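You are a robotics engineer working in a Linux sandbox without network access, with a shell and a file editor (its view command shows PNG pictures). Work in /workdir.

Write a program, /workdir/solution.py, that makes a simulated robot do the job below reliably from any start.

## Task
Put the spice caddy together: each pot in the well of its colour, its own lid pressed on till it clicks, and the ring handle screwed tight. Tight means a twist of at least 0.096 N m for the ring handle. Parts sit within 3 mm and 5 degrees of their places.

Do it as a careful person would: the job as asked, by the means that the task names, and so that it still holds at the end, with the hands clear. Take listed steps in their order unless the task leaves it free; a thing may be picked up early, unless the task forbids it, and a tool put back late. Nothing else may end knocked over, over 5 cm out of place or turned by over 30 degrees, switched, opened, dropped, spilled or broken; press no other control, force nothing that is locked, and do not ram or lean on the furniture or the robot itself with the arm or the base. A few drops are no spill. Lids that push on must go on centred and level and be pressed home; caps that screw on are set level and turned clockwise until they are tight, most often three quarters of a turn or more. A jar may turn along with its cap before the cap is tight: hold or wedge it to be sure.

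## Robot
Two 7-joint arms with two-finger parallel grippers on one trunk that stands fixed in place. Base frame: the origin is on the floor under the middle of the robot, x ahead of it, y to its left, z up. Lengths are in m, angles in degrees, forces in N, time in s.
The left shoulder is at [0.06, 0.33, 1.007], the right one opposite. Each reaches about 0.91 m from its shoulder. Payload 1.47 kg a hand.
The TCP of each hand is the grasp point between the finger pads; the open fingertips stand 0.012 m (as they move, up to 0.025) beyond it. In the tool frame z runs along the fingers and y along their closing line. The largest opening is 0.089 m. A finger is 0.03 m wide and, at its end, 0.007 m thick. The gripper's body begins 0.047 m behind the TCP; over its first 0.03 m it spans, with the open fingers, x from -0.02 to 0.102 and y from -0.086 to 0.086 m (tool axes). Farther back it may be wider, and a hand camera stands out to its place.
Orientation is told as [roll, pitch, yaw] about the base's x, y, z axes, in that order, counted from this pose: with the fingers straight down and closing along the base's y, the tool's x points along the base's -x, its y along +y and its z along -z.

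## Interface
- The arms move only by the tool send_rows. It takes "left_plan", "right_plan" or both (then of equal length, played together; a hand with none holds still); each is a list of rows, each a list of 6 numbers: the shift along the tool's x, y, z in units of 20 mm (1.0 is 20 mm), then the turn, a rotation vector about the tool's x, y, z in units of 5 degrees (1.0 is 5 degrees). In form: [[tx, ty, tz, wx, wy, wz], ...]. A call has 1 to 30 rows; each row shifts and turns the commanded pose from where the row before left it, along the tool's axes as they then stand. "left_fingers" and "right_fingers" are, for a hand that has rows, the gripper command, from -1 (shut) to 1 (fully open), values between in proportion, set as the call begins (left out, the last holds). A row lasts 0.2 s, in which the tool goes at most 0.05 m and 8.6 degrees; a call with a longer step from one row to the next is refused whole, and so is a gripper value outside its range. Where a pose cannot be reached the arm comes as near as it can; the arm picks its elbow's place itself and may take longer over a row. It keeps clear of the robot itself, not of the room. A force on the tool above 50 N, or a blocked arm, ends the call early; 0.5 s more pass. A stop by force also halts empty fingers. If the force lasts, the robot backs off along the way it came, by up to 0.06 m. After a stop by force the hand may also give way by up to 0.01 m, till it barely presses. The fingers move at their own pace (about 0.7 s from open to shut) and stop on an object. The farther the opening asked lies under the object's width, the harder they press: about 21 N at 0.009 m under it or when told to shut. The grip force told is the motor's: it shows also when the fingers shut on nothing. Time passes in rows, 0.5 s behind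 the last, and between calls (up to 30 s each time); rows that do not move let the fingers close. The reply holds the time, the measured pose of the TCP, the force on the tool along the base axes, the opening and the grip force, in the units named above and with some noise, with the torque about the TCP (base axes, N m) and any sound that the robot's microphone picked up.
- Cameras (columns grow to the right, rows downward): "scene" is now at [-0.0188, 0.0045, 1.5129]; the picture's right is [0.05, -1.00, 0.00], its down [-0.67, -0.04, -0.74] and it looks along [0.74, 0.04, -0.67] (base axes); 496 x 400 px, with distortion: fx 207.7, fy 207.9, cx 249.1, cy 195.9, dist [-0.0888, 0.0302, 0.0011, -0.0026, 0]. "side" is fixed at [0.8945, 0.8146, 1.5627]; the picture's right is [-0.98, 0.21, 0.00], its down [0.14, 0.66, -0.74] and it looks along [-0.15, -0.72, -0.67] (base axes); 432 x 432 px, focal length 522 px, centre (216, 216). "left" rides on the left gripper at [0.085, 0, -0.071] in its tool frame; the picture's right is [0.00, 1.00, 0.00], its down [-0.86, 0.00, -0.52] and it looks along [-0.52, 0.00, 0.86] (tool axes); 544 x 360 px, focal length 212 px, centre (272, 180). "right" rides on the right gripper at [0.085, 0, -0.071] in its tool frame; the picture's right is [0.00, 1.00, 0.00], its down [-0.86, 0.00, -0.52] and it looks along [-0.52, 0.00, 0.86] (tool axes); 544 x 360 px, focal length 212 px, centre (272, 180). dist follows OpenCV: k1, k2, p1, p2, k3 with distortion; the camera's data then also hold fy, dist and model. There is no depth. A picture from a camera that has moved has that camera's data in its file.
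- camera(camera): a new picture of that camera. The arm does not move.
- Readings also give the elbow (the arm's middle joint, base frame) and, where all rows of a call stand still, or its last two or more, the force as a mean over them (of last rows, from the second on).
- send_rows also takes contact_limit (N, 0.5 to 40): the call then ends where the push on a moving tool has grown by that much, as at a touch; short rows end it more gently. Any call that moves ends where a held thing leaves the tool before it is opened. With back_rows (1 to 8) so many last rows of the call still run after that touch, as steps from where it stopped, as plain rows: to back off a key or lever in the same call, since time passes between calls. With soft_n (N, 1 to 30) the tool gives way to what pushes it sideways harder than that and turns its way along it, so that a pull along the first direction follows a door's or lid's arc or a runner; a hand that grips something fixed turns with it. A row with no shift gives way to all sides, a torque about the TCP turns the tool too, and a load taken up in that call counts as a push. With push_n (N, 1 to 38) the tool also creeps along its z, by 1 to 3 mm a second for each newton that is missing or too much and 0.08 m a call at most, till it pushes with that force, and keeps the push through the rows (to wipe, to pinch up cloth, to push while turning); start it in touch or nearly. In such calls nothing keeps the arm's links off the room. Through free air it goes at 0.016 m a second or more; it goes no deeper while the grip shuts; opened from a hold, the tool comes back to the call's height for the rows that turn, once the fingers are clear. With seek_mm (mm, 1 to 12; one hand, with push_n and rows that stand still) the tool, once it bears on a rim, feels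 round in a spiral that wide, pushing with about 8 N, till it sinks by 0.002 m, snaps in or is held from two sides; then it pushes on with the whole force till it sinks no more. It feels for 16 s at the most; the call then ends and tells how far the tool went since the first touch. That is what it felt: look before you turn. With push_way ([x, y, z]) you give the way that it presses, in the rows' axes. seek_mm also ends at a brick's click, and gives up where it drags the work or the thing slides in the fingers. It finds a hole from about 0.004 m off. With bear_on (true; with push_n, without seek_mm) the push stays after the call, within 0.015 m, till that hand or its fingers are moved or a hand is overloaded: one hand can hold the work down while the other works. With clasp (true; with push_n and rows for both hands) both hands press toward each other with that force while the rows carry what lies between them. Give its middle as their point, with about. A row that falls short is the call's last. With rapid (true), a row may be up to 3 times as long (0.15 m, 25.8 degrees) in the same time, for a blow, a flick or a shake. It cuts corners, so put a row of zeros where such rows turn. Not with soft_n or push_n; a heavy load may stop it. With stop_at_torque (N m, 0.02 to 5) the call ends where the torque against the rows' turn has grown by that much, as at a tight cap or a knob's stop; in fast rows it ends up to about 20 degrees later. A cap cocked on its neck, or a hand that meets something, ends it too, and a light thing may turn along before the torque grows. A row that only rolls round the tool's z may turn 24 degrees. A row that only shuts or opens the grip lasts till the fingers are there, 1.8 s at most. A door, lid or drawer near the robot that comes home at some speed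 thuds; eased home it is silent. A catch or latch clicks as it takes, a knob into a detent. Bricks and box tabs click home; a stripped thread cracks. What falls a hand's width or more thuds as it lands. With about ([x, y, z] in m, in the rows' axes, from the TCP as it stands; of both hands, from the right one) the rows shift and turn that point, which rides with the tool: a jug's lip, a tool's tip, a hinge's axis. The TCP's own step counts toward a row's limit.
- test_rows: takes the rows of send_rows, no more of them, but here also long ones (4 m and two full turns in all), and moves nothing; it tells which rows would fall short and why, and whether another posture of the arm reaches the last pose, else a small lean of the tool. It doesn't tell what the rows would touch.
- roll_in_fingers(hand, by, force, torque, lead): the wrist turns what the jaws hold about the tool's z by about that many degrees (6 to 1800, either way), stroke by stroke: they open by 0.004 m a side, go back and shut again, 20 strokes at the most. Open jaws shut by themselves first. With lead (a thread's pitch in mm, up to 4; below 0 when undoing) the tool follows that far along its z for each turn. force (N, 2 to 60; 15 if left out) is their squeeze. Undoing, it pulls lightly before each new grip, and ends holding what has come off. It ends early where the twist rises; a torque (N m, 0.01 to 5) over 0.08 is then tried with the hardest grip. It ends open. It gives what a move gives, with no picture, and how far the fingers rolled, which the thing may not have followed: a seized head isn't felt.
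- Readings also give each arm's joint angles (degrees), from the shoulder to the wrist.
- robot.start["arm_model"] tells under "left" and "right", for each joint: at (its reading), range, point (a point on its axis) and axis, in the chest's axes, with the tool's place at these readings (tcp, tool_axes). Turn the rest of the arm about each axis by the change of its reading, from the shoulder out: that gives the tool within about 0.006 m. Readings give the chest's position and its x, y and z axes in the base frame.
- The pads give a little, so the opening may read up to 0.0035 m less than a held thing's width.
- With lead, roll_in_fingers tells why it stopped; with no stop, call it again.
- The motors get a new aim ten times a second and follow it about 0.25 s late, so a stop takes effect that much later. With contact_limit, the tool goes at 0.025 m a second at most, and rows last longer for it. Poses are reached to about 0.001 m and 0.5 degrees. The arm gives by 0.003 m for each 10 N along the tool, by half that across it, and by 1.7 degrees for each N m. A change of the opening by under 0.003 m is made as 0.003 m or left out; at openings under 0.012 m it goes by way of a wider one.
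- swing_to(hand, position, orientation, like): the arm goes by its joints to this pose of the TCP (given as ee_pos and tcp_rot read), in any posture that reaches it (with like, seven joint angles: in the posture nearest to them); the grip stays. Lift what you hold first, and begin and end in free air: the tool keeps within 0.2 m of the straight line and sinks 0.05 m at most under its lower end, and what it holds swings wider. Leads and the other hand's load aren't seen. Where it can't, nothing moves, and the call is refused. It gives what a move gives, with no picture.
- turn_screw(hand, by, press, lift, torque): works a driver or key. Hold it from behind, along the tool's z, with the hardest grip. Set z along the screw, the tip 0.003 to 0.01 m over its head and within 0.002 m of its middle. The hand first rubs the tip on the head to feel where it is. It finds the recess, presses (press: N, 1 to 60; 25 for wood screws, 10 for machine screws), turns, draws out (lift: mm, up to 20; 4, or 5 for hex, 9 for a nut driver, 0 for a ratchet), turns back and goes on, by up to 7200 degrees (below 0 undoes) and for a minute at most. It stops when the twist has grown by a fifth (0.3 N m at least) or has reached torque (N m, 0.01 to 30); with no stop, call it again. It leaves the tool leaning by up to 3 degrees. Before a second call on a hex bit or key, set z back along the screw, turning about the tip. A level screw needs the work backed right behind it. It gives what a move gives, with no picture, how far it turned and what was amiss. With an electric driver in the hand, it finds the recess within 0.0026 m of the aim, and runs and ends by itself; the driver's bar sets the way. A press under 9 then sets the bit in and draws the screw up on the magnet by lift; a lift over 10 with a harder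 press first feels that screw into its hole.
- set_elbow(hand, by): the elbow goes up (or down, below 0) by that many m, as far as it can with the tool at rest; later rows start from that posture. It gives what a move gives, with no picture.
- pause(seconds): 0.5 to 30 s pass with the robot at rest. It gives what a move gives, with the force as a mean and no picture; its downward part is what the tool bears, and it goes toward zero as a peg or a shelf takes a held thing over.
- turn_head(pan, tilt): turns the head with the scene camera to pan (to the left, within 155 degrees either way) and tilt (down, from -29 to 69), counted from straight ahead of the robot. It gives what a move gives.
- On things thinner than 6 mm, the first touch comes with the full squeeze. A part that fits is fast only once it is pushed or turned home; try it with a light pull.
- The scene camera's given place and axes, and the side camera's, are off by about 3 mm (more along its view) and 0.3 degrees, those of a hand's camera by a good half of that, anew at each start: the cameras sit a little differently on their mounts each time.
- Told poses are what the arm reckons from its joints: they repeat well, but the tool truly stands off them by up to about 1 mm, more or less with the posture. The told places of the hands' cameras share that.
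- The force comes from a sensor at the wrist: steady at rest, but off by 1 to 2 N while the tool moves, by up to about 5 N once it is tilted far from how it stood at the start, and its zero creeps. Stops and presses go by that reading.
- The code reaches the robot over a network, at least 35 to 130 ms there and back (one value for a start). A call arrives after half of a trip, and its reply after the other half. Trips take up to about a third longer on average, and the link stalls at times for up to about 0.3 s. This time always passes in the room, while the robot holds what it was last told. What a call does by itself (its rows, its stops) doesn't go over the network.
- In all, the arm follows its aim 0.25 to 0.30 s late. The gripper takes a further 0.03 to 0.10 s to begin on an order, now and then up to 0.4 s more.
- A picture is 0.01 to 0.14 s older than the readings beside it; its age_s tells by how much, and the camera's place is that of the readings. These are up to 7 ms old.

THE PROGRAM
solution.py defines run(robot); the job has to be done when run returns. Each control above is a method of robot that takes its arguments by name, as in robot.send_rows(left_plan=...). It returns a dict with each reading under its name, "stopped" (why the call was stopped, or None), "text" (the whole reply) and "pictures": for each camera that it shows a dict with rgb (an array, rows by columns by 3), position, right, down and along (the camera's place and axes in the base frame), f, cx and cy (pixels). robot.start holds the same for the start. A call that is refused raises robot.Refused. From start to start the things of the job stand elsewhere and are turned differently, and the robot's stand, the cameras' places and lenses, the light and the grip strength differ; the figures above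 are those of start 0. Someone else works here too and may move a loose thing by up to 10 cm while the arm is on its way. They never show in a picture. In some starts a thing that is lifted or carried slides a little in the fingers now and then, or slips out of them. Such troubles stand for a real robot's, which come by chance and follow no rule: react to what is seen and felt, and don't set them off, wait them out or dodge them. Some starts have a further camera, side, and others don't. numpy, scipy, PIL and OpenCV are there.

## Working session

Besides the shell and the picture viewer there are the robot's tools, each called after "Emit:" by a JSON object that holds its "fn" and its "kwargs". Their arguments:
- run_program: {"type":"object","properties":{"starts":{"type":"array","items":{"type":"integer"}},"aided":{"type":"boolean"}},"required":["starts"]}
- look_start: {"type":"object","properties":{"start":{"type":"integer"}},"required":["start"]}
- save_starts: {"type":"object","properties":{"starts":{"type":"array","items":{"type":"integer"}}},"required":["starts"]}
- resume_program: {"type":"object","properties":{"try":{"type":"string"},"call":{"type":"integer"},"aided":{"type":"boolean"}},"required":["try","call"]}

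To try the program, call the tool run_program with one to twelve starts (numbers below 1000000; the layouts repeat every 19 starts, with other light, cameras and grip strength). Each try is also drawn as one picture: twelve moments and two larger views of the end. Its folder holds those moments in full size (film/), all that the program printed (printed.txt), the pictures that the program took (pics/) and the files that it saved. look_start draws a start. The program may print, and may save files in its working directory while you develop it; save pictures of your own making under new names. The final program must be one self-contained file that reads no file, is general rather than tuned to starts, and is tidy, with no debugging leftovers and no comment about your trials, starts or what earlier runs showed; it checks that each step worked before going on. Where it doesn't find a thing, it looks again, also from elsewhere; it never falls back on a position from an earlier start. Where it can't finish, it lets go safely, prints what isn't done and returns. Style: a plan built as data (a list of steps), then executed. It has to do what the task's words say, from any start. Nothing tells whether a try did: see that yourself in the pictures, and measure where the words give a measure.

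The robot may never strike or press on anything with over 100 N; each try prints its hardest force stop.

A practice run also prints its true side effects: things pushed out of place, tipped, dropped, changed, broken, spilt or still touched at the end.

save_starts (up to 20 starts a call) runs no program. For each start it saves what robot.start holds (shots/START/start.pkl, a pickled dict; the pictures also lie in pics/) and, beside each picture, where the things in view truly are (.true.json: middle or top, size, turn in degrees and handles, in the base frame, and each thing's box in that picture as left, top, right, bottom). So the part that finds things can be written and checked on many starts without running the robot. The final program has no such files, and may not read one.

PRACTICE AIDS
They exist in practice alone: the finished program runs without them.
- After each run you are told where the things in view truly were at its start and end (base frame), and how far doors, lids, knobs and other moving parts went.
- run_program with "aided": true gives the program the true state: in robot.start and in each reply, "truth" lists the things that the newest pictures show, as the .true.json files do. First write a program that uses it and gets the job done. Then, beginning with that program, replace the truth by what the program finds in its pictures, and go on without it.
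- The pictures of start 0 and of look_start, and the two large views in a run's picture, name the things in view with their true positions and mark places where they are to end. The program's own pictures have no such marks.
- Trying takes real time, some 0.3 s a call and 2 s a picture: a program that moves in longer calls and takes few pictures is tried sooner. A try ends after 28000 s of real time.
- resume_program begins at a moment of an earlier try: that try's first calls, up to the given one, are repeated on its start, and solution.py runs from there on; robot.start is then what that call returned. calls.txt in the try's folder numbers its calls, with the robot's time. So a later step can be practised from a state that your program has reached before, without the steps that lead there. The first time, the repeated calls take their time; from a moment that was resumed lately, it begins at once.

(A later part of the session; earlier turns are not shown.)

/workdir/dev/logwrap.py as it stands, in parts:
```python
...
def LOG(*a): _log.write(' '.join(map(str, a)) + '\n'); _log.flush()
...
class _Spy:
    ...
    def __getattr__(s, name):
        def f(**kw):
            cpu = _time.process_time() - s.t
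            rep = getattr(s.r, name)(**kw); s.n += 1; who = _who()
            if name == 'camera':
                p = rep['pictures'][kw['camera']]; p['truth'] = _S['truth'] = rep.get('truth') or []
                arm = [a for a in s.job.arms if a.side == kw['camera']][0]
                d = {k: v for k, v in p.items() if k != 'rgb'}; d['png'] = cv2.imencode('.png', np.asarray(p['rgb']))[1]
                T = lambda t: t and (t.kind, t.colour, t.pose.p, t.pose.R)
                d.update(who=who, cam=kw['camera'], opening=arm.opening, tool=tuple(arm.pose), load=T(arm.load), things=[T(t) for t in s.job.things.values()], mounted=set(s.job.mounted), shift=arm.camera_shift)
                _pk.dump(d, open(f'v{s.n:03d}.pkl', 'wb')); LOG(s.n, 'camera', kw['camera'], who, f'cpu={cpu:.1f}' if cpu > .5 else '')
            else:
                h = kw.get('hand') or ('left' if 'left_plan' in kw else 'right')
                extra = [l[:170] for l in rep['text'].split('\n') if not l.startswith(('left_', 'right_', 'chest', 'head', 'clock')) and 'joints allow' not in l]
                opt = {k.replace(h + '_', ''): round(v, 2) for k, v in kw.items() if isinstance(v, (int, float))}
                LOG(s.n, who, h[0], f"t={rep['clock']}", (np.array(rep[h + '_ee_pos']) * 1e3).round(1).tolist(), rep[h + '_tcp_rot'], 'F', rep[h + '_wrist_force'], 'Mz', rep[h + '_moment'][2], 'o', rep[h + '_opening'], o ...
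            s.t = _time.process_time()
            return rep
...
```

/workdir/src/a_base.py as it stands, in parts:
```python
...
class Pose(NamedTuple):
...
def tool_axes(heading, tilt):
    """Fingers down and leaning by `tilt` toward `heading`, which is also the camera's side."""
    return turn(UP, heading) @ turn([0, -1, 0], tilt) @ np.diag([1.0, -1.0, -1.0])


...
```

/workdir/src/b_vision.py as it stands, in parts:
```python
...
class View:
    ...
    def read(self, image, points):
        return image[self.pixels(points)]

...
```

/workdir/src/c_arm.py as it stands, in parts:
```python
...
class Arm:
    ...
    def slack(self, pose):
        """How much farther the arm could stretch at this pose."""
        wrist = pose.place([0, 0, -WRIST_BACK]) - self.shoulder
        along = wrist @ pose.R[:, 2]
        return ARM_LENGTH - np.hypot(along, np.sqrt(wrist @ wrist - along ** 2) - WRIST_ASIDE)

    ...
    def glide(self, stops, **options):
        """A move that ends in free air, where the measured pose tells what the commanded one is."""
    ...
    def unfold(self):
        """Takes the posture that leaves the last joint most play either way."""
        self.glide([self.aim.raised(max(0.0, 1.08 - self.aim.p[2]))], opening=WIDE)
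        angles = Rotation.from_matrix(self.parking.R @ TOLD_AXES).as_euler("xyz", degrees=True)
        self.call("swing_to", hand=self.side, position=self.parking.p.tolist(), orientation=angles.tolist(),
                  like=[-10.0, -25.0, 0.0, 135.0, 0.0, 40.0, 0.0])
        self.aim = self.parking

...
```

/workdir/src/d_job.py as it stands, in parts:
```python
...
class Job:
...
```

Emit:
{"fn": "run_program", "kwargs": {"starts": [12,3], "aided": true}}

```text
start 12: the program ran to its end; ended at 1212 s after 464 calls; force stops 0; side effects: sc handle on the floor; picture: runs/020_start12/film.png
truly, at the start (base frame, m): caddy plate middle [0.683, -0.072, 0.758], turned -65.0 degrees; red spice pot middle [0.6, 0.225, 0.77], turned -88.0 degrees; green spice pot middle [0.715, 0.216, 0.77], turned -89.0 degrees; blue spice pot middle [0.583, 0.148, 0.77], turned -88.0 degrees; white spice pot middle [0.703, 0.131, 0.77], turned -115.0 degrees; ring handle middle [0.656, -0.194, 0.762], turned 154.0 degrees; red pot lid middle [0.779, -0.25, 0.769], turned 103.0 degrees; green pot lid middle [0.63, -0.332, 0.769], turned 57.0 degrees; blue pot lid middle [0.746, -0.336, 0.769], turned -97.0 degrees; white pot lid middle [0.545, -0.355, 0.769], turned -174.0 degrees; water jug middle [0.65, 0.6, 0.855], turned -160.0 degrees
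truly, at the end (base frame, m): caddy plate middle [0.683, -0.072, 0.758], turned -65.0 degrees; red spice pot middle [0.636, -0.054, 0.774], turned -103.0 degrees; green spice pot middle [0.666, -0.119, 0.774], turned -88.0 degrees; blue spice pot middle [0.73, -0.088, 0.774], turned -147.0 degrees; white spice pot middle [0.699, -0.024, 0.774], turned -144.0 degrees; ring handle middle [-0.21, -0.457, 0.007], turned 93.0 degrees; red pot lid middle [0.636, -0.054, 0.807], turned 133.0 degrees; green pot lid middle [0.666, -0.119, 0.807], turned 72.0 degrees; blue pot lid middle [0.73, -0.088, 0.807], turned -76.0 degrees; white pot lid middle [0.699, -0.024, 0.807], turned -144.0 degrees; water jug middle [0.65, 0.6, 0.855], turned -160.0 degrees; plain brass plate middle [0.75, -0.51, 0.76], turned 0.0 degrees
put the blue pot in its well: the right arm stopped: out of reach
press the blue lid on: the blue lid is not where it was
press the blue lid on: dropped on purpose
set the ring handle on the stud: the right arm stopped: out of reach
freeing the right hand: the right arm stopped: out of reach
freeing the right hand: the right arm stopped: out of reach
freeing the right hand: the right arm stopped: out of reach
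freeing the right hand: the right arm stopped: out of reach
freeing the right hand: the right arm stopped: out of reach
set the ring handle on the stud: the fingers did not get the handle
set the ring handle on the stud: the handle is not where it was
set the ring handle on the stud: the fingers did not get the handle
set the ring handle on the stud: the fingers did not get the handle
Not done: set the ring handle on the stud; screw the ring handle tight; draw the hands back

start 3: the program ran to its end; ended at 189 s after 103 calls; force stops 0; side effects: none; picture: runs/020_start3/film.png
truly, at the start (base frame, m): caddy plate middle [0.707, 0.072, 0.758], turned -90.0 degrees; red spice pot middle [0.56, 0.287, 0.77], turned -76.0 degrees; green spice pot middle [0.783, 0.273, 0.77], turned -71.0 degrees; blue spice pot middle [0.566, 0.089, 0.77], turned -60.0 degrees; white spice pot middle [0.678, 0.206, 0.77], turned -108.0 degrees; ring handle middle [0.769, -0.13, 0.757], turned -167.0 degrees; red pot lid middle [0.661, -0.113, 0.769], turned 138.0 degrees; green pot lid middle [0.57, -0.134, 0.769], turned -67.0 degrees; blue pot lid middle [0.759, -0.241, 0.769], turned 111.0 degrees; white pot lid middle [0.623, -0.247, 0.769], turned 152.0 degrees
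truly, at the end (base frame, m): caddy plate middle [0.707, 0.072, 0.758], turned -90.0 degrees; red spice pot middle [0.56, 0.287, 0.77], turned -76.0 degrees; green spice pot middle [0.783, 0.273, 0.77], turned -71.0 degrees; blue spice pot middle [0.707, 0.042, 0.777], turned -64.0 degrees; white spice pot middle [0.678, 0.206, 0.77], turned -108.0 degrees; ring handle middle [0.769, -0.13, 0.757], turned -167.0 degrees; red pot lid middle [0.661, -0.113, 0.769], turned 138.0 degrees; green pot lid middle [0.57, -0.134, 0.769], turned -67.0 degrees; blue pot lid middle [0.759, -0.241, 0.769], turned 111.0 degrees; white pot lid middle [0.623, -0.247, 0.769], turned 152.0 degrees; water jug middle [0.65, 0.7, 0.855], turned -160.0 degrees; plain brass plate middle [0.75, -0.41, 0.76], turned 0.0 degrees
put the blue pot in its well: dropped on purpose
freeing the left hand: the left arm stopped: out of reach
put the blue pot in its well: the left arm stopped: out of reach
freeing the left hand: the left arm stopped: out of reach
freeing the left hand: the left arm stopped: out of reach
freeing the left hand: the left arm stopped: out of reach
put the blue pot in its well: the left arm stopped: out of reach
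freeing the left hand: the left arm stopped: out of reach
freeing the left hand: the left arm stopped: out of reach
freeing the left hand: the left arm stopped: out of reach
freeing the left hand: the left arm stopped: out of reach
freeing the left hand: the left arm stopped: out of reach
put the blue pot in its well: the left arm stopped: out of reach
put the blue pot in its well: the left arm stopped: out of reach
Not done: put the blue pot in its well; put the white pot in its well; put the red pot in its well; put the green pot in its well; press the blue lid on; press the white lid on; press the red lid on; press the green lid on; set the ring handle on the stud; screw the ring handle tight; draw the hands back
```

```bash
cd /workdir; grep -n -v '^   V \(refine\|in_hand\)' runs/020_start3/log.txt | sed -n 1,75p | cut -c1-330
```

```text
1:===== get ready and look over the table
2:1 _dropping_move<glide<unfold l t=1.2 [417.9, 197.9, 1080.3] [0.0, 0.0, 0.0] F [0.1, -0.6, 0.4] Mz 0.0 o 0.0888 {'fingers': 1.0}  
3:2 unfold<get_ready l t=4.6 [469.5, 439.9, 1069.9] [0.1, 31.0, -179.7] F [0.4, -0.7, 0.2] Mz 0.06 o 0.0888   
4:3 _dropping_move<glide<unfold r t=5.7 [430.4, -168.1, 1080.2] [0.0, -0.1, 0.1] F [-0.2, -0.1, -0.2] Mz -0.01 o 0.0888 {'fingers': 1.0}  
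5:4 unfold<get_ready r t=8.8 [469.7, -439.7, 1069.9] [0.0, 31.0, 179.9] F [0.3, 0.1, -0.6] Mz 0.0 o 0.0888   
6:5 _dropping_move<glide<travel r t=11.6 [568.0, -120.1, 1047.5] [-0.2, 28.0, 179.7] F [0.1, -0.3, -0.4] Mz 0.02 o 0.0888 {'fingers': 1.0}  
7:6 camera right look_from<survey<get_ready 
8:   V found {'plate': [707, 71], 'white pot': [678, 205], 'green pot': [782, 272], 'red pot': [559, 286], 'blue pot': [566, 88], 'green lid': [571, -134], 'handle': [770, -131], 'red lid': [660, -113], 'white lid': [624, -246], 'blue lid': [759, -240]}
9:7 _dropping_move<glide<travel r t=17.8 [470.1, -440.3, 1070.0] [0.1, 30.8, -180.0] F [0.1, -0.2, -0.4] Mz 0.01 o 0.0888   cpu=3.4
10:8 _dropping_move<glide<travel l t=20.6 [568.4, 119.7, 1047.5] [0.0, 28.2, -180.0] F [0.2, -0.6, 0.4] Mz 0.06 o 0.0888 {'fingers': 1.0}  
11:9 camera left look_from<survey<get_ready 
12:   V found {'plate': [708, 72], 'white pot': [679, 206], 'red pot': [560, 288], 'green pot': [783, 273], 'handle': [770, -130], 'blue pot': [567, 90], 'green lid': [571, -133], 'red lid': [661, -113], 'blue lid': [759, -240], 'white lid': [623, -246]}
13:===== put the blue pot in its well
14:10 _dropping_move<glide<travel l t=25.6 [469.9, 440.2, 1070.2] [0.1, 31.1, -180.0] F [0.4, -0.5, 0.5] Mz 0.05 o 0.0888   cpu=2.2
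15:11 _dropping_move<glide<travel r t=28.3 [568.4, -119.8, 1047.5] [0.1, 28.1, -180.0] F [0.0, -0.4, -0.3] Mz 0.02 o 0.0888 {'fingers': 1.0}  
16:12 camera right look_from<survey<find 
17:   V found {'plate': [707, 71], 'white pot': [678, 206], 'red pot': [559, 286], 'green pot': [782, 272], 'blue pot': [566, 88], 'green lid': [571, -134], 'red lid': [661, -113], 'handle': [770, -132], 'blue lid': [759, -240], 'white lid': [624, -246]}
18:   PICK blue pot left cost 0.8 w=0.05 tilt 31 roll 0 head -30 -> tilt 31 roll 0 head -30 lean 0 at [0.743 0.036 0.754]
19:13 _dropping_move<glide<travel r t=33.6 [470.2, -439.9, 1070.4] [0.2, 31.1, -179.9] F [0.0, 0.0, -0.5] Mz 0.0 o 0.0888   cpu=2.4
20:14 _dropping_move<glide<travel l t=36.7 [564.3, 89.3, 846.6] [-0.1, 30.8, 149.8] F [0.9, -0.9, -0.1] Mz 0.03 o 0.0888 {'fingers': 1.0}  
21:15 camera left sight<pick<_logged_pick 
23:16 _dropping_move<glide<pick l t=38.0 [564.6, 90.3, 837.1] [-0.1, 30.8, 149.8] F [0.8, -0.6, 0.2] Mz 0.02 o 0.0639 {'fingers': 0.44}  
24:17 _dropping_move<lower<pick l t=40.6 [564.6, 90.1, 792.0] [-0.1, 30.9, 149.8] F [0.5, -1.1, 0.4] Mz 0.05 o 0.0639 {'contact_limit': 8}  
25:18 camera left sight<pick<_logged_pick 
27:19 fingers<pick<_logged_pick l t=42.2 [564.1, 90.6, 792.5] [0.3, 31.2, 150.2] F [0.8, -1.2, 0.3] Mz 0.03 o 0.0504 {'fingers': -1.0}  
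28:20 _dropping_move<glide<pick l t=43.1 [563.4, 90.8, 826.7] [0.3, 31.1, 150.2] F [0.5, -1.1, -1.5] Mz 0.07 o 0.0504   
29:21 _dropping_move<glide<pick l t=45.4 [581.3, 80.9, 817.9] [0.0, -26.8, 150.2] F [-0.5, 0.2, -1.0] Mz 0.01 o 0.0504   
30:DROP blue pot [-0.156  0.027  0.044]
31:22 fingers<_let_fall<_dropping_move l t=46.4 [581.3, 80.9, 817.9] [0.1, -26.8, 150.2] F [-0.8, 0.2, 0.8] Mz -0.01 o 0.0639 {'fingers': 0.45}  
32:23 rest<_let_fall<_dropping_move l t=47.5 [581.2, 80.9, 817.6] [0.1, -26.8, 150.2] F [-0.7, 0.3, 0.9] Mz -0.01 o 0.0639   
33:24 _let_fall<_dropping_move<glide l t=48.5 [581.3, 81.0, 877.4] [0.1, -26.7, 150.2] F [0.0, 0.1, 0.8] Mz 0.0 o 0.0639   
34:25 fingers<_let_fall<_dropping_move l t=49.6 [581.3, 80.9, 876.9] [0.1, -26.7, 150.2] F [-0.1, 0.1, 0.7] Mz 0.0 o 0.0 {'fingers': -1.0}  
35:PRINT put the blue pot in its well: dropped on purpose
36:26 rest<free_hand<recover l t=50.8 [581.3, 80.9, 876.9] [0.1, -26.7, 150.2] F [-0.1, 0.2, 0.6] Mz 0.0 o 0.0   
37:27 _dropping_move<glide<free_hand l t=51.8 [581.6, 81.2, 942.2] [0.0, -26.5, 150.2] F [-0.2, -0.3, 0.9] Mz -0.02 o 0.0  ['left hand out of reach, approached as far as the arm can: row 2 (row 2: the arm is stretched; short by 0.015 m and 0.0 degrees)'] 
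38:PRINT freeing the left hand: the left arm stopped: out of reach
39:28 _dropping_move<glide<travel l t=55.2 [469.8, 440.7, 1070.9] [0.0, 30.6, 180.0] F [0.4, -0.8, 0.4] Mz 0.06 o 0.0   
40:29 _dropping_move<glide<travel r t=58.0 [567.3, -119.8, 1047.8] [0.0, 28.1, -180.0] F [0.3, -0.4, -0.2] Mz 0.02 o 0.0888 {'fingers': 1.0}  
41:30 camera right look_from<survey<find 
42:   V found {'plate': [707, 72], 'white pot': [678, 205], 'green pot': [783, 272], 'blue pot': [535, 106], 'red pot': [559, 286], 'green lid': [571, -134], 'handle': [770, -131], 'red lid': [661, -113], 'blue lid': [759, -240], 'white lid': [623, -247]}
43:   PICK blue pot left cost 0.8 w=0.05 tilt 31 roll 0 head -30 -> tilt 31 roll 0 head -30 lean 0 at [0.743 0.037 0.754]
44:31 _dropping_move<glide<travel r t=62.8 [470.2, -440.5, 1070.2] [0.0, 30.9, -179.8] F [0.1, -0.2, -0.1] Mz 0.01 o 0.0888   cpu=2.0
45:32 _dropping_move<glide<travel l t=66.5 [532.3, 106.9, 847.1] [-0.2, 30.6, 150.1] F [0.7, -0.4, 0.3] Mz 0.01 o 0.0888 {'fingers': 1.0}  
46:33 camera left sight<pick<_logged_pick 
48:34 _dropping_move<glide<pick l t=67.8 [532.8, 108.0, 836.8] [0.3, 30.9, 149.9] F [0.7, -1.1, 0.2] Mz 0.05 o 0.0639 {'fingers': 0.44}  
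49:35 _dropping_move<lower<pick l t=70.5 [533.2, 107.3, 792.9] [0.0, 31.0, 149.9] F [0.6, -0.4, 0.5] Mz 0.02 o 0.0639 {'contact_limit': 8}  
50:36 camera left sight<pick<_logged_pick 
52:37 fingers<pick<_logged_pick l t=72.2 [532.9, 107.5, 792.5] [0.1, 31.0, 150.0] F [0.7, -0.7, 0.3] Mz 0.05 o 0.0504 {'fingers': -1.0}  
53:38 _dropping_move<glide<pick l t=73.5 [532.9, 107.6, 822.5] [0.2, 30.9, 150.0] F [0.7, -1.0, -1.7] Mz 0.04 o 0.0504   
54:39 _dropping_move<glide<travel l t=75.9 [698.3, 63.2, 847.2] [0.1, 31.0, 150.0] F [0.7, -0.8, -1.6] Mz 0.04 o 0.0504   
55:40 camera left sight_seat<insert<seat_pot 
57:   V refit_plate plate stands m=0.72 err [0.3, -0.3, 0.0] yaw 0.1 tilt 0
58:41 _dropping_move<glide<travel l t=77.5 [710.8, 54.5, 835.8] [0.0, 31.0, 149.9] F [0.7, -0.5, -1.6] Mz 0.01 o 0.0504  ['left hand out of reach, approached as far as the arm can: row 3 (row 3: the arm is stretched; short by 0.019 m and 0.0 degrees)'] 
59:PRINT put the blue pot in its well: the left arm stopped: out of reach
60:42 rest<free_hand<recover l t=78.7 [711.0, 54.8, 836.0] [0.1, 31.0, 149.9] F [1.1, -0.9, -1.6] Mz 0.03 o 0.0504   
61:43 _dropping_move<lower<put_back l t=80.0 [709.5, 56.1, 848.2] [0.1, 31.0, 150.0] F [0.4, -0.9, -1.3] Mz 0.05 o 0.0504 {'contact_limit': 8} ['left hand out of reach, approached as far as the arm can: row 4 (row 4: the arm is stretched; short by 0.005 m and 0.0 degrees)'] 
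62:PRINT freeing the left hand: the left arm stopped: out of reach
63:44 rest<free_hand<recover l t=81.2 [709.7, 55.6, 847.2] [0.1, 30.9, 149.9] F [0.6, -0.7, -1.3] Mz 0.03 o 0.0504   
64:45 _dropping_move<lower<put_back l t=82.7 [708.5, 55.9, 859.7] [0.1, 31.1, 150.0] F [0.4, -1.0, -1.4] Mz 0.06 o 0.0504 {'contact_limit': 8} ['left hand out of reach, approached as far as the arm can: row 4 (row 4: the arm is stretched; short by 0.004 m and 0.0 degrees)'] 
65:PRINT freeing the left hand: the left arm stopped: out of reach
66:46 rest<free_hand<recover l t=83.8 [708.7, 55.8, 859.2] [0.1, 31.2, 150.0] F [0.9, -1.1, -1.6] Mz 0.05 o 0.0504   
67:47 _dropping_move<lower<put_back l t=85.0 [707.3, 55.7, 866.9] [0.1, 31.2, 149.9] F [0.8, -1.1, -2.1] Mz 0.05 o 0.0504 {'contact_limit': 8} ['left hand out of reach, approached as far as the arm can: row 3 (row 3: the arm is stretched; short by 0.005 m and 0.0 degrees)'] 
68:PRINT freeing the left hand: the left arm stopped: out of reach
69:48 rest<free_hand<recover l t=86.1 [707.4, 55.8, 866.8] [0.1, 31.2, 150.0] F [0.7, -0.8, -1.8] Mz 0.04 o 0.0504   
70:49 _dropping_move<lower<put_back l t=87.8 [704.9, 57.1, 883.7] [0.0, 31.3, 150.0] F [0.7, -1.1, -1.4] Mz 0.06 o 0.0504 {'contact_limit': 8}  
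71:50 _dropping_move<glide<travel l t=90.3 [572.0, 126.9, 804.9] [0.1, 31.3, 150.0] F [1.0, -0.7, -1.6] Mz 0.02 o 0.0504   
72:51 _dropping_move<glide<travel l t=91.2 [573.3, 126.2, 807.7] [0.1, 30.8, 150.1] F [0.5, -0.8, -1.4] Mz 0.04 o 0.0504   
73:52 _dropping_move<lower<set_down l t=93.0 [573.0, 125.8, 792.5] [0.1, 30.8, 150.0] F [0.4, -0.7, 0.2] Mz 0.01 o 0.0504 {'contact_limit': 6}  
74:53 fingers<let_go<set_down l t=94.0 [573.3, 125.7, 791.5] [0.1, 30.8, 150.0] F [0.6, -0.7, 0.2] Mz 0.04 o 0.0621 {'fingers': 0.4}  
75:54 _dropping_move<glide<let_go l t=95.1 [572.7, 125.5, 862.2] [0.1, 30.9, 150.0] F [0.9, -0.9, 0.2] Mz 0.04 o 0.0621   
76:55 _dropping_move<glide<free_hand l t=96.4 [573.2, 125.6, 942.3] [0.1, 30.9, 150.0] F [0.7, -0.6, 0.3] Mz 0.03 o 0.0621   
77:56 _dropping_move<glide<travel l t=99.0 [568.2, 319.5, 1048.1] [-0.2, 28.0, 179.8] F [0.3, -0.4, 0.3] Mz 0.04 o 0.0888 {'fingers': 1.0}  
78:57 camera left look_from<survey<find 
79:   V found {'plate': [708, 71], 'green pot': [784, 272], 'white pot': [679, 206], 'red pot': [561, 288], 'red lid': [662, -115], 'blue pot': [576, 125], 'green lid': [570, -135]}
80:   PICK blue pot left cost 0.8 w=0.05 tilt 31 roll 0 head -15 -> tilt 31 roll 0 head -30 lean 0 at [0.743 0.036 0.754]
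```

```bash
cd /workdir && grep -n 'PICK\|PRINT\|DROP\|SEARCH\|finds\|=====\|out of reach' runs/020_start12/log.txt | cut -c1-380
```

```text
1:===== get ready and look over the table
13:===== put the blue pot in its well
17:   PICK blue pot right cost 0.7 w=0.05 tilt 31 roll 0 head 45 -> tilt 31 roll 0 head 15 lean 0 at [ 0.729 -0.086  0.754]
28:20 _dropping_move<glide<pick r t=41.6 [589.6, 154.3, 822.1] [-0.1, -0.2, -134.9] F [-0.5, 0.0, -2.3] Mz 0.01 o 0.0505  ['right hand out of reach, approached as far as the arm can: row 5 (row 5: the arm is stretched; short by 0.002 m and 5.0 degrees)'] 
29:PRINT put the blue pot in its well: the right arm stopped: out of reach
41:   PICK blue pot right cost 1.2 w=0.05 tilt 31 roll 0 head 75 -> tilt 31 roll 0 head 15 lean 0 at [ 0.728 -0.086  0.754]
66:===== put the white pot in its well
72:   PICK white pot left cost 0.9 w=0.05 tilt 31 roll 0 head -15 -> tilt 31 roll 0 head -45 lean 0 at [ 0.698 -0.023  0.754]
98:===== put the red pot in its well
102:   PICK red pot right cost 0.7 w=0.05 tilt 31 roll 0 head 45 -> tilt 31 roll 0 head 30 lean 0 at [ 0.634 -0.054  0.754]
127:===== put the green pot in its well
133:   PICK green pot left cost 4.5 w=0.05 tilt 31 roll 0 head -15 -> tilt 31 roll 0 head -15 lean 0 at [ 0.665 -0.118  0.754]
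161:===== press the blue lid on
167:   PICK blue lid right cost 0.1 w=0.016 tilt 31 roll 0 head 0 -> tilt 31 roll 0 head 15 lean 0 at [ 0.728 -0.089  0.788]
175:PRINT press the blue lid on: the blue lid is not where it was
180:   PICK blue lid right cost 0.1 w=0.016 tilt 31 roll 0 head 0 -> tilt 31 roll 0 head 15 lean 0 at [ 0.728 -0.088  0.788]
196:DROP blue lid [ 0.011 -0.025  0.061]
201:PRINT press the blue lid on: dropped on purpose
232:   V finds [(0.47, [693, -97, 813]), (0.47, [693, -97, 813])]
233:   V SEARCH blue lid tilt 0 [693. -97. 813.]  [(0, [0.4, -1.3, 0.0])]
234:   PICK blue lid left cost 1.5 w=0.016 tilt 17 roll -0 head -35 -> tilt 17 roll 0 head -15 lean 0 at [0.7   0.125 0.75 ]
249:   PICK blue lid left cost 0.1 w=0.016 tilt 31 roll 0 head -15 -> tilt 31 roll 0 head -30 lean 0 at [ 0.728 -0.085  0.788]
272:===== press the white lid on
277:   PICK white lid right cost 0.1 w=0.016 tilt 31 roll 0 head 0 -> tilt 31 roll 0 head 30 lean 0 at [ 0.698 -0.025  0.788]
300:===== press the red lid on
304:   PICK red lid right cost 0.2 w=0.016 tilt 31 roll 0 head 0 -> tilt 31 roll 0 head 30 lean 0 at [ 0.634 -0.055  0.788]
326:===== press the green lid on
330:   PICK green lid right cost 0.1 w=0.016 tilt 31 roll 0 head 0 -> tilt 31 roll 0 head 15 lean 0 at [ 0.666 -0.12   0.788]
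352:===== set the ring handle on the stud
362:   V finds [(0.45, [655, -196, 763]), (0.45, [655, -196, 762])]
363:   V SEARCH handle tilt 89 [ 655. -196.  763.]  [(89, [-0.7, -2.1, 0.5])]
364:   PICK handle right cost 9.6 w=0.01556 tilt 25 roll 0 head -116 -> tilt 31 roll 0 head 0 lean 95 at [ 0.802 -0.275  0.761]
378:   PICK handle right cost 4.6 w=0.01556 tilt 56 roll 0 head -0 -> tilt -39 roll 0 head -90 lean 0 at [ 0.75 -0.25  0.75]
392:   PICK handle right cost 1.6 w=0.007 tilt 20 roll 0 head -0 -> tilt 20 roll 0 head 67 lean 0 at [ 0.682 -0.073  0.763]
402:289 _dropping_move<glide<pick r t=521.4 [763.3, -250.7, 883.0] [-0.1, -1.2, 179.4] F [-0.2, 0.0, -2.0] Mz 0.0 o 0.0064  ['right hand out of reach, approached as far as the arm can: row 4 (row 4: the arm is stretched; short by 0.007 m and 7.0 degrees)'] 
403:PRINT set the ring handle on the stud: the right arm stopped: out of reach
405:291 _dropping_move<lower<put_back r t=523.7 [761.9, -251.3, 891.7] [-0.1, -1.1, 179.4] F [-0.6, 0.1, -1.6] Mz -0.01 o 0.0064 {'contact_limit': 8} ['right hand out of reach, approached as far as the arm can: row 3 (row 3: the arm is stretched; short by 0.004 m and 0.0 degrees)'] 
406:PRINT freeing the right hand: the right arm stopped: out of reach
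408:293 _dropping_move<lower<put_back r t=526.5 [759.6, -251.4, 902.5] [-0.1, -1.1, 179.4] F [-0.1, -0.4, -1.6] Mz -0.01 o 0.0064 {'contact_limit': 8} ['right hand out of reach, approached as far as the arm can: row 4 (row 4: the arm is stretched; short by 0.005 m and 0.0 degrees)'] 
409:PRINT freeing the right hand: the right arm stopped: out of reach
411:295 _dropping_move<lower<put_back r t=529.4 [758.1, -252.2, 918.8] [-0.1, -0.6, 179.4] F [-0.2, -0.2, -1.8] Mz -0.01 o 0.0064 {'contact_limit': 8} ['right hand out of reach, approached as far as the arm can: row 5 (row 5: the arm is stretched; short by 0.005 m and 0.0 degrees)'] 
412:PRINT freeing the right hand: the right arm stopped: out of reach
414:297 _dropping_move<lower<put_back r t=531.9 [756.3, -251.5, 929.9] [-0.2, -0.4, 179.4] F [-0.4, -0.3, -1.7] Mz 0.0 o 0.0064 {'contact_limit': 8} ['right hand out of reach, approached as far as the arm can: row 4 (row 4: the arm is stretched; short by 0.005 m and 0.0 degrees)'] 
415:PRINT freeing the right hand: the right arm stopped: out of reach
417:299 _dropping_move<lower<put_back r t=534.4 [754.0, -252.3, 941.2] [-0.2, -0.1, 179.4] F [-0.3, -0.2, -1.7] Mz 0.0 o 0.0064 {'contact_limit': 8} ['right hand out of reach, approached as far as the arm can: row 4 (row 4: the arm is stretched; short by 0.005 m and 0.0 degrees)'] 
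418:PRINT freeing the right hand: the right arm stopped: out of reach
438:   V finds []
446:   V finds [(0.21, [518, 108, 785])]
453:   V finds [(0.3, [807, 304, 766]), (0.27, [800, 304, 767])]
454:   V SEARCH handle tilt 87 [807. 304. 766.]  [(95, [1017.0, 761.0, 759.0])]
455:   PICK handle left cost 9.8 w=0.01556 tilt 25 roll -0 head -4 -> tilt 18 roll 0 head -135 lean 95 at [0.712 0.212 0.776]
464:PRINT set the ring handle on the stud: the fingers did not get the handle
495:   V finds [(0.26, [702, -413, 792]), (0.24, [671, -541, 765])]
503:   V finds []
510:   V finds [(0.25, [683, 319, 766]), (0.25, [796, 309, 765])]
518:   V finds [(0.23, [726, -401, 767]), (0.22, [740, -401, 765])]
519:   V SEARCH handle tilt 111 [ 702. -413.  792.]  [(95, [912.4, 44.0, 785.0])]
520:   PICK handle right cost 10.0 w=0.01556 tilt 25 roll 0 head 16 -> tilt 41 roll 0 head 120 lean 95 at [ 0.651 -0.32   0.776]
524:PRINT set the ring handle on the stud: the handle is not where it was
552:   V finds []
560:   V finds []
567:   V finds [(0.3, [810, 307, 767]), (0.26, [726, 304, 774])]
568:   V SEARCH handle tilt 84 [810. 307. 767.]  [(95, [1020.0, 764.0, 760.0])]
569:   PICK handle left cost 9.9 w=0.0116 tilt 20 roll -0 head -3 -> tilt 10 roll 0 head -135 lean 95 at [0.712 0.212 0.776]
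578:PRINT set the ring handle on the stud: the fingers did not get the handle
591:   V finds []
599:   V finds []
606:   V finds [(0.25, [802, 312, 766]), (0.25, [724, 308, 773])]
615:   V finds [(0.22, [740, -401, 764]), (0.21, [742, -401, 764])]
616:   V SEARCH handle tilt 91 [802. 312. 766.]  [(95, [1012.0, 769.5, 758.5])]
617:   PICK handle left cost 10.9 w=0.01556 tilt 25 roll 0 head -3 -> tilt 22 roll 0 head -120 lean 95 at [0.701 0.195 0.772]
627:PRINT set the ring handle on the stud: the fingers did not get the handle
633:PRINT Not done: set the ring handle on the stud; screw the ring handle tight; draw the hands back
```

```bash
cd /workdir && python3 - <<'E'
s=open('dev/logwrap.py').read()
s=s.replace("'o', rep[h + '_opening'], opt","'o', rep[h + '_opening'], 'J', np.round(rep[h + '_joint angles']).astype(int).tolist(), opt")
open('dev/logwrap.py','w').write(s)
E
cat > dev/probe.py <<'E'

def _run(robot):
    job = Job(robot)
    for arm in job.arms: arm.unfold()
    arm = job.arms[0]
    def go(p, h, t):
        try: arm.glide([Pose(np.array(p), tool_axes(h, t))])
        except Setback as s: LOG('SETBACK', s)
        LOG('   slack', round(arm.slack(Pose(np.array(p), tool_axes(h, t))), 3), 'head', h, 'tilt', t)
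    go((.564, .09, .90), -30, 31); go((.728, .045, .90), -30, 31); go((.564, .09, .90), -30, 31)
    go((.581, .081, .88), -30, -27); go((.581, .081, .96), -30, -27); go((.47, .44, 1.07), 0, 31)
    go((.564, .09, .90), -30, 31); go((.728, .045, .90), -30, 31); go((.47, .44, 1.07), 0, 31)
    arm.unfold()
    go((.564, .09, .90), -30, 31); go((.728, .045, .90), -30, 31)
    for h in (0, 30, 60, 90, -60, -90):
        arm.unfold(); go((.6, .25, .9), h, 31); go((.6, .25, .9), h, -34); go((.6, .25, .9), h, 31); go((.47, .44, 1.07), 0, 31)
E
sh dev/mk logwrap probe
```

```text
(no output)
```

Emit:
{"fn": "run_program", "kwargs": {"starts": [3], "aided": true}}

```text
start 3: the program ran to its end; ended at 110 s after 53 calls; force stops 0; side effects: none; picture: runs/021_start3/film.png
truly, at the start (base frame, m): caddy plate middle [0.707, 0.072, 0.758], turned -90.0 degrees; red spice pot middle [0.56, 0.287, 0.77], turned -76.0 degrees; green spice pot middle [0.783, 0.273, 0.77], turned -71.0 degrees; blue spice pot middle [0.566, 0.089, 0.77], turned -60.0 degrees; white spice pot middle [0.678, 0.206, 0.77], turned -108.0 degrees; ring handle middle [0.769, -0.13, 0.757], turned -167.0 degrees; red pot lid middle [0.661, -0.113, 0.769], turned 138.0 degrees; green pot lid middle [0.57, -0.134, 0.769], turned -67.0 degrees; blue pot lid middle [0.759, -0.241, 0.769], turned 111.0 degrees; white pot lid middle [0.623, -0.247, 0.769], turned 152.0 degrees
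truly, at the end (base frame, m): caddy plate middle [0.707, 0.072, 0.758], turned -90.0 degrees; red spice pot middle [0.56, 0.287, 0.77], turned -76.0 degrees; green spice pot middle [0.783, 0.273, 0.77], turned -71.0 degrees; blue spice pot middle [0.566, 0.089, 0.77], turned -60.0 degrees; white spice pot middle [0.678, 0.206, 0.77], turned -108.0 degrees; ring handle middle [0.769, -0.13, 0.757], turned -167.0 degrees; red pot lid middle [0.661, -0.113, 0.769], turned 138.0 degrees; green pot lid middle [0.57, -0.134, 0.769], turned -67.0 degrees; blue pot lid middle [0.759, -0.241, 0.769], turned 111.0 degrees; white pot lid middle [0.623, -0.247, 0.769], turned 152.0 degrees; water jug middle [0.65, 0.7, 0.855], turned -160.0 degrees; plain brass plate middle [0.75, -0.41, 0.76], turned 0.0 degrees
```

```bash
cd /workdir && sed -e 's/ F \[[^]]*\] Mz [^ ]* o [^ ]*//' -e 's/left hand out of reach, approached as far as the arm can://' runs/021_start3/log.txt | cut -c1-230
```

```text
1 glide<unfold l t=1.2 [417.9, 197.9, 1080.6] [0.0, 0.0, 0.0] J [38, -20, -15, 117, -5, 82, -155] {'fingers': 1.0}  
2 unfold l t=4.6 [469.4, 440.2, 1070.3] [0.1, 30.9, 179.8] J [-8, -33, -10, 141, 6, 42, -20]   
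3 glide<unfold r t=5.7 [431.3, -168.3, 1080.1] [0.0, 0.0, 0.1] J [82, -23, -48, 113, -17, 84, -141] {'fingers': 1.0}  
4 unfold r t=8.8 [470.1, -440.5, 1069.7] [-0.3, 31.0, 179.7] J [-6, -33, -11, 141, 4, 42, -19]   
5 glide<go l t=11.5 [564.1, 90.1, 899.5] [0.1, 31.0, 150.1] J [15, 8, 11, 133, 7, 8, -11]   
   slack 0.277 head -30 tilt 31
6 glide<go l t=13.1 [727.3, 45.3, 899.3] [0.1, 30.9, 150.1] J [17, 36, 7, 91, 1, 23, -9]   
   slack 0.11 head -30 tilt 31
7 glide<go l t=14.6 [563.9, 90.5, 900.5] [0.1, 31.1, 150.1] J [14, 8, 12, 133, 6, 8, -11]   
   slack 0.277 head -30 tilt 31
8 glide<go l t=16.9 [580.6, 81.5, 880.0] [0.0, -27.2, 150.0] J [24, 55, 6, 47, -6, 105, -2]   
   slack 0.014 head -30 tilt -27
9 glide<go l t=17.9 [580.5, 81.1, 943.5] [0.0, -26.8, 149.9] J [26, 62, 4, 24, -5, 121, -3]  [' row 2 (row 2: the arm is stretched; short by 0.017 m and 0.0 degrees)'] 
SETBACK the left arm stopped: out of reach
   slack -0.006 head -30 tilt -27
10 glide<go l t=21.0 [469.0, 439.8, 1070.5] [-0.2, 30.8, 179.8] J [5, -35, -20, 141, -6, 42, -12]   
   slack 0.313 head 0 tilt 31
11 glide<go l t=23.7 [564.2, 90.1, 899.7] [-0.2, 30.8, 150.2] J [30, 8, -4, 133, 14, 9, -16]   
   slack 0.277 head -30 tilt 31
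12 glide<go l t=25.3 [728.2, 45.9, 900.6] [0.1, 31.1, 150.2] J [27, 36, -5, 91, 16, 24, -19]   
   slack 0.11 head -30 tilt 31
13 glide<go l t=28.4 [470.1, 439.9, 1070.7] [0.2, 31.3, 179.8] J [8, -36, -23, 141, -8, 42, -10]   
   slack 0.313 head 0 tilt 31
14 glide<unfold l t=29.4 [470.5, 440.5, 1080.4] [0.2, 31.2, 179.8] J [8, -36, -22, 140, -8, 43, -10] {'fingers': 1.0}  
15 unfold l t=30.4 [469.9, 440.3, 1069.5] [0.2, 31.2, -179.8] J [-6, -33, -11, 141, 4, 41, -19]   
16 glide<go l t=33.1 [563.4, 89.3, 899.4] [-0.1, 30.8, 150.1] J [17, 8, 9, 133, 7, 8, -11]   
   slack 0.277 head -30 tilt 31
17 glide<go l t=34.7 [727.6, 45.4, 900.1] [-0.1, 30.8, 150.1] J [18, 36, 6, 91, 2, 23, -10]   
   slack 0.11 head -30 tilt 31
18 glide<unfold l t=36.4 [727.5, 45.7, 1081.2] [-0.1, 30.9, 150.1] J [18, 28, 6, 73, 1, 49, -8] {'fingers': 1.0}  
19 unfold l t=38.4 [469.5, 440.1, 1070.0] [0.0, 31.1, 179.8] J [-6, -33, -11, 141, 4, 41, -20]   
20 glide<go l t=40.7 [600.2, 249.8, 899.5] [-0.1, 31.0, 179.6] J [-5, 6, 12, 135, -27, 10, 32]   
   slack 0.288 head 0 tilt 31
21 glide<go l t=43.3 [599.9, 250.1, 899.7] [0.3, -34.0, 179.8] J [0, 55, 15, 47, -6, 113, 12]   
   slack 0.014 head 0 tilt -34
22 glide<go l t=45.9 [599.7, 250.4, 899.5] [-0.2, 31.0, -179.9] J [-4, 6, 10, 135, -28, 10, 32]   
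   slack 0.288 head 0 tilt 31
23 glide<go l t=48.0 [469.8, 439.9, 1069.9] [-0.1, 31.0, -179.9] J [-8, -33, -9, 141, 5, 42, -20]   
   slack 0.313 head 0 tilt 31
24 glide<unfold l t=49.0 [469.5, 440.3, 1079.9] [-0.1, 31.0, -179.9] J [-8, -33, -9, 140, 5, 43, -19] {'fingers': 1.0}  
25 unfold l t=49.8 [469.6, 440.2, 1069.3] [-0.1, 30.9, -179.9] J [-8, -33, -10, 141, 5, 42, -20]   
26 glide<go l t=51.9 [600.6, 250.2, 899.7] [-0.2, 31.1, -150.0] J [-22, 10, 36, 125, -54, 34, 85]   
   slack 0.259 head 30 tilt 31
27 glide<go l t=54.5 [599.9, 250.6, 900.0] [0.2, -34.2, -150.1] J [-22, 51, 40, 64, -7, 100, 43]   
   slack 0.041 head 30 tilt -34
28 glide<go l t=57.0 [599.6, 250.1, 899.9] [-0.2, 30.8, -149.9] J [-18, 10, 31, 126, -52, 33, 84]   
   slack 0.259 head 30 tilt 31
29 glide<go l t=59.2 [469.6, 440.3, 1069.8] [0.0, 31.2, 179.8] J [-8, -33, -10, 142, 6, 41, -20]   
   slack 0.313 head 0 tilt 31
30 glide<unfold l t=60.1 [470.5, 440.2, 1079.6] [-0.1, 31.1, 179.8] J [-8, -33, -9, 140, 5, 43, -20] {'fingers': 1.0}  
31 unfold l t=60.9 [469.7, 440.3, 1069.8] [0.0, 31.1, 179.8] J [-8, -33, -10, 141, 5, 41, -20]   
32 glide<go l t=63.5 [600.2, 249.5, 899.2] [0.0, 31.1, -119.9] J [-16, 19, 38, 112, -52, 59, 111]   
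   slack 0.201 head 60 tilt 31
33 glide<go l t=66.0 [600.0, 250.2, 900.6] [0.1, -34.2, -120.2] J [-38, 42, 48, 87, 1, 78, 65]   
   slack 0.098 head 60 tilt -34
34 glide<go l t=68.6 [599.5, 250.2, 899.8] [0.1, 31.1, -119.8] J [-12, 18, 33, 113, -50, 58, 110]   
   slack 0.201 head 60 tilt 31
35 glide<go l t=71.1 [470.1, 439.4, 1070.5] [0.3, 31.1, -179.8] J [-9, -33, -8, 141, 7, 42, -21]   
   slack 0.313 head 0 tilt 31
36 glide<unfold l t=72.1 [470.0, 439.3, 1080.0] [0.2, 31.0, -179.8] J [-9, -33, -8, 140, 6, 43, -20] {'fingers': 1.0}  
37 unfold l t=72.9 [470.2, 439.8, 1069.8] [0.3, 31.1, -179.8] J [-7, -33, -10, 141, 5, 42, -20]   
38 glide<go l t=76.4 [600.3, 249.7, 899.7] [0.0, 30.9, -90.0] J [-4, 29, 29, 95, -43, 78, 130]   
   slack 0.132 head 90 tilt 31
39 glide<go l t=78.9 [600.4, 250.4, 900.2] [0.2, -33.9, -90.3] J [-47, 29, 50, 108, 15, 54, 80]   
   slack 0.171 head 90 tilt -34
40 glide<go l t=81.5 [600.1, 250.1, 900.0] [-0.1, 30.9, -90.1] J [-3, 29, 28, 95, -42, 78, 130]   
   slack 0.132 head 90 tilt 31
41 glide<go l t=84.8 [469.9, 439.9, 1069.7] [0.3, 31.0, -179.7] J [-9, -33, -9, 141, 6, 42, -21]   
   slack 0.313 head 0 tilt 31
42 glide<unfold l t=85.8 [469.7, 439.9, 1080.4] [0.2, 31.0, -179.7] J [-9, -33, -8, 140, 6, 44, -20] {'fingers': 1.0}  
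43 unfold l t=86.6 [470.1, 439.7, 1070.7] [0.3, 31.0, -179.7] J [-7, -33, -10, 141, 5, 42, -19]   
44 glide<go l t=89.2 [600.2, 250.3, 900.0] [-0.1, 31.1, 120.0] J [18, 11, -18, 121, 48, 41, -94]   
   slack 0.236 head -60 tilt 31
45 glide<go l t=91.7 [599.7, 249.8, 900.2] [-0.1, -34.2, 120.1] J [35, 42, -25, 74, -8, 91, -46]   
   slack 0.063 head -60 tilt -34
46 glide<go l t=94.3 [600.0, 250.2, 900.3] [0.1, 30.9, 120.0] J [14, 11, -14, 121, 47, 41, -93]   
   slack 0.236 head -60 tilt 31
47 glide<go l t=96.8 [469.3, 440.6, 1069.7] [0.0, 31.2, 179.9] J [-6, -33, -11, 142, 4, 41, -19]   
   slack 0.313 head 0 tilt 31
48 glide<unfold l t=97.8 [469.4, 440.3, 1080.0] [-0.1, 31.2, 179.8] J [-6, -33, -11, 140, 4, 43, -19] {'fingers': 1.0}  
49 unfold l t=98.6 [469.7, 440.2, 1070.2] [0.0, 31.2, 179.8] J [-6, -33, -11, 141, 4, 41, -19]   
50 glide<go l t=101.9 [599.4, 250.2, 899.4] [0.0, 31.1, 90.0] J [12, 20, -17, 106, 42, 64, -116]   
   slack 0.171 head -90 tilt 31
51 glide<go l t=104.5 [600.6, 250.0, 899.6] [-0.1, -33.9, 90.1] J [44, 30, -29, 96, -20, 70, -64]   
   slack 0.129 head -90 tilt -34
52 glide<go l t=107.0 [600.3, 250.2, 899.8] [0.0, 30.8, 89.8] J [10, 20, -15, 106, 41, 64, -116]   
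   slack 0.171 head -90 tilt 31
53 glide<go l t=110.4 [469.9, 439.9, 1070.0] [-0.1, 31.0, -179.8] J [-4, -33, -12, 141, 2, 41, -18]   
   slack 0.313 head 0 tilt 31
```

```bash
cd /workdir && ls runs/020_start3 | grep -v '^v' ; sed -n 28,42p runs/020_start3/calls.txt | cut -c1-200; cat > dev/probe.py <<'E'

def _run(robot):
    job = Job(robot)
    for arm in job.arms: arm.unfold()
    arm = job.arms[0]
    def go(p, h, t, **k):
        try: arm.glide([Pose(np.array(p), tool_axes(h, t))], **k)
        except Setback as s: LOG('SETBACK', s)
        LOG('   slack', round(arm.slack(Pose(np.array(p), tool_axes(h, t))), 3), 'head', h, 'tilt', t)
    for x, y, h in ((.533, .107, -30), (.533, .107, -15), (.533, .107, -45), (.56, .29, 0), (.535, .35, 0), (.535, .35, 15)):
        go((x, y, .90), h, 31); go((x, y, .86), h, 31); go((x, y, .83), h, 31, step=.01)
        for s in (.25, .5, 1): go((x + (.7 - x) * s, y + (.06 - y) * s, .86), h + (-30 - h) * s, 31, step=.03)
        go((.47, .44, 1.07), 0, 31); arm.unfold()
E
sh dev/mk logwrap probe
```

```text
calls.txt
film
film.png
log.txt
pics
printed.txt
solution.py
28 55.2 s send_rows
29 58.0 s send_rows
30 58.0 s camera
31 62.8 s send_rows
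32 66.5 s send_rows
33 66.6 s camera
34 67.8 s send_rows
35 70.5 s send_rows
36 70.6 s camera
37 72.2 s send_rows
38 73.5 s send_rows
39 75.9 s send_rows
40 75.9 s camera
41 77.5 s send_rows
42 78.7 s send_rows
```

Emit:
{"fn": "run_program", "kwargs": {"starts": [1], "aided": true}}

```text
start 1: the program ran to its end; ended at 100 s after 60 calls; force stops 0; side effects: none; picture: runs/022_start1/film.png
truly, at the start (base frame, m): caddy plate middle [0.68, -0.059, 0.758], turned -89.0 degrees; red spice pot middle [0.606, 0.225, 0.77], turned -68.0 degrees; green spice pot middle [0.786, 0.222, 0.77], turned -67.0 degrees; blue spice pot middle [0.584, 0.078, 0.77], turned -102.0 degrees; white spice pot middle [0.67, 0.126, 0.77], turned -73.0 degrees; ring handle middle [0.743, -0.228, 0.757], turned -139.0 degrees; red pot lid middle [0.577, -0.208, 0.769], turned -78.0 degrees; green pot lid middle [0.768, -0.347, 0.769], turned 118.0 degrees; blue pot lid middle [0.64, -0.298, 0.769], turned -98.0 degrees; white pot lid middle [0.558, -0.323, 0.769], turned 89.0 degrees; plain brass plate middle [0.75, -0.51, 0.76], turned 0.0 degrees
truly, at the end (base frame, m): caddy plate middle [0.68, -0.059, 0.758], turned -89.0 degrees; red spice pot middle [0.606, 0.225, 0.77], turned -68.0 degrees; green spice pot middle [0.786, 0.222, 0.77], turned -67.0 degrees; blue spice pot middle [0.584, 0.078, 0.77], turned -102.0 degrees; white spice pot middle [0.67, 0.126, 0.77], turned -73.0 degrees; ring handle middle [0.743, -0.228, 0.757], turned -139.0 degrees; red pot lid middle [0.577, -0.208, 0.769], turned -78.0 degrees; green pot lid middle [0.768, -0.347, 0.769], turned 118.0 degrees; blue pot lid middle [0.64, -0.298, 0.769], turned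 -98.0 degrees; white pot lid middle [0.558, -0.323, 0.769], turned 89.0 degrees; water jug middle [0.65, 0.6, 0.855], turned -160.0 degrees; plain brass plate middle [0.75, -0.51, 0.76], turned 0.0 degrees
```

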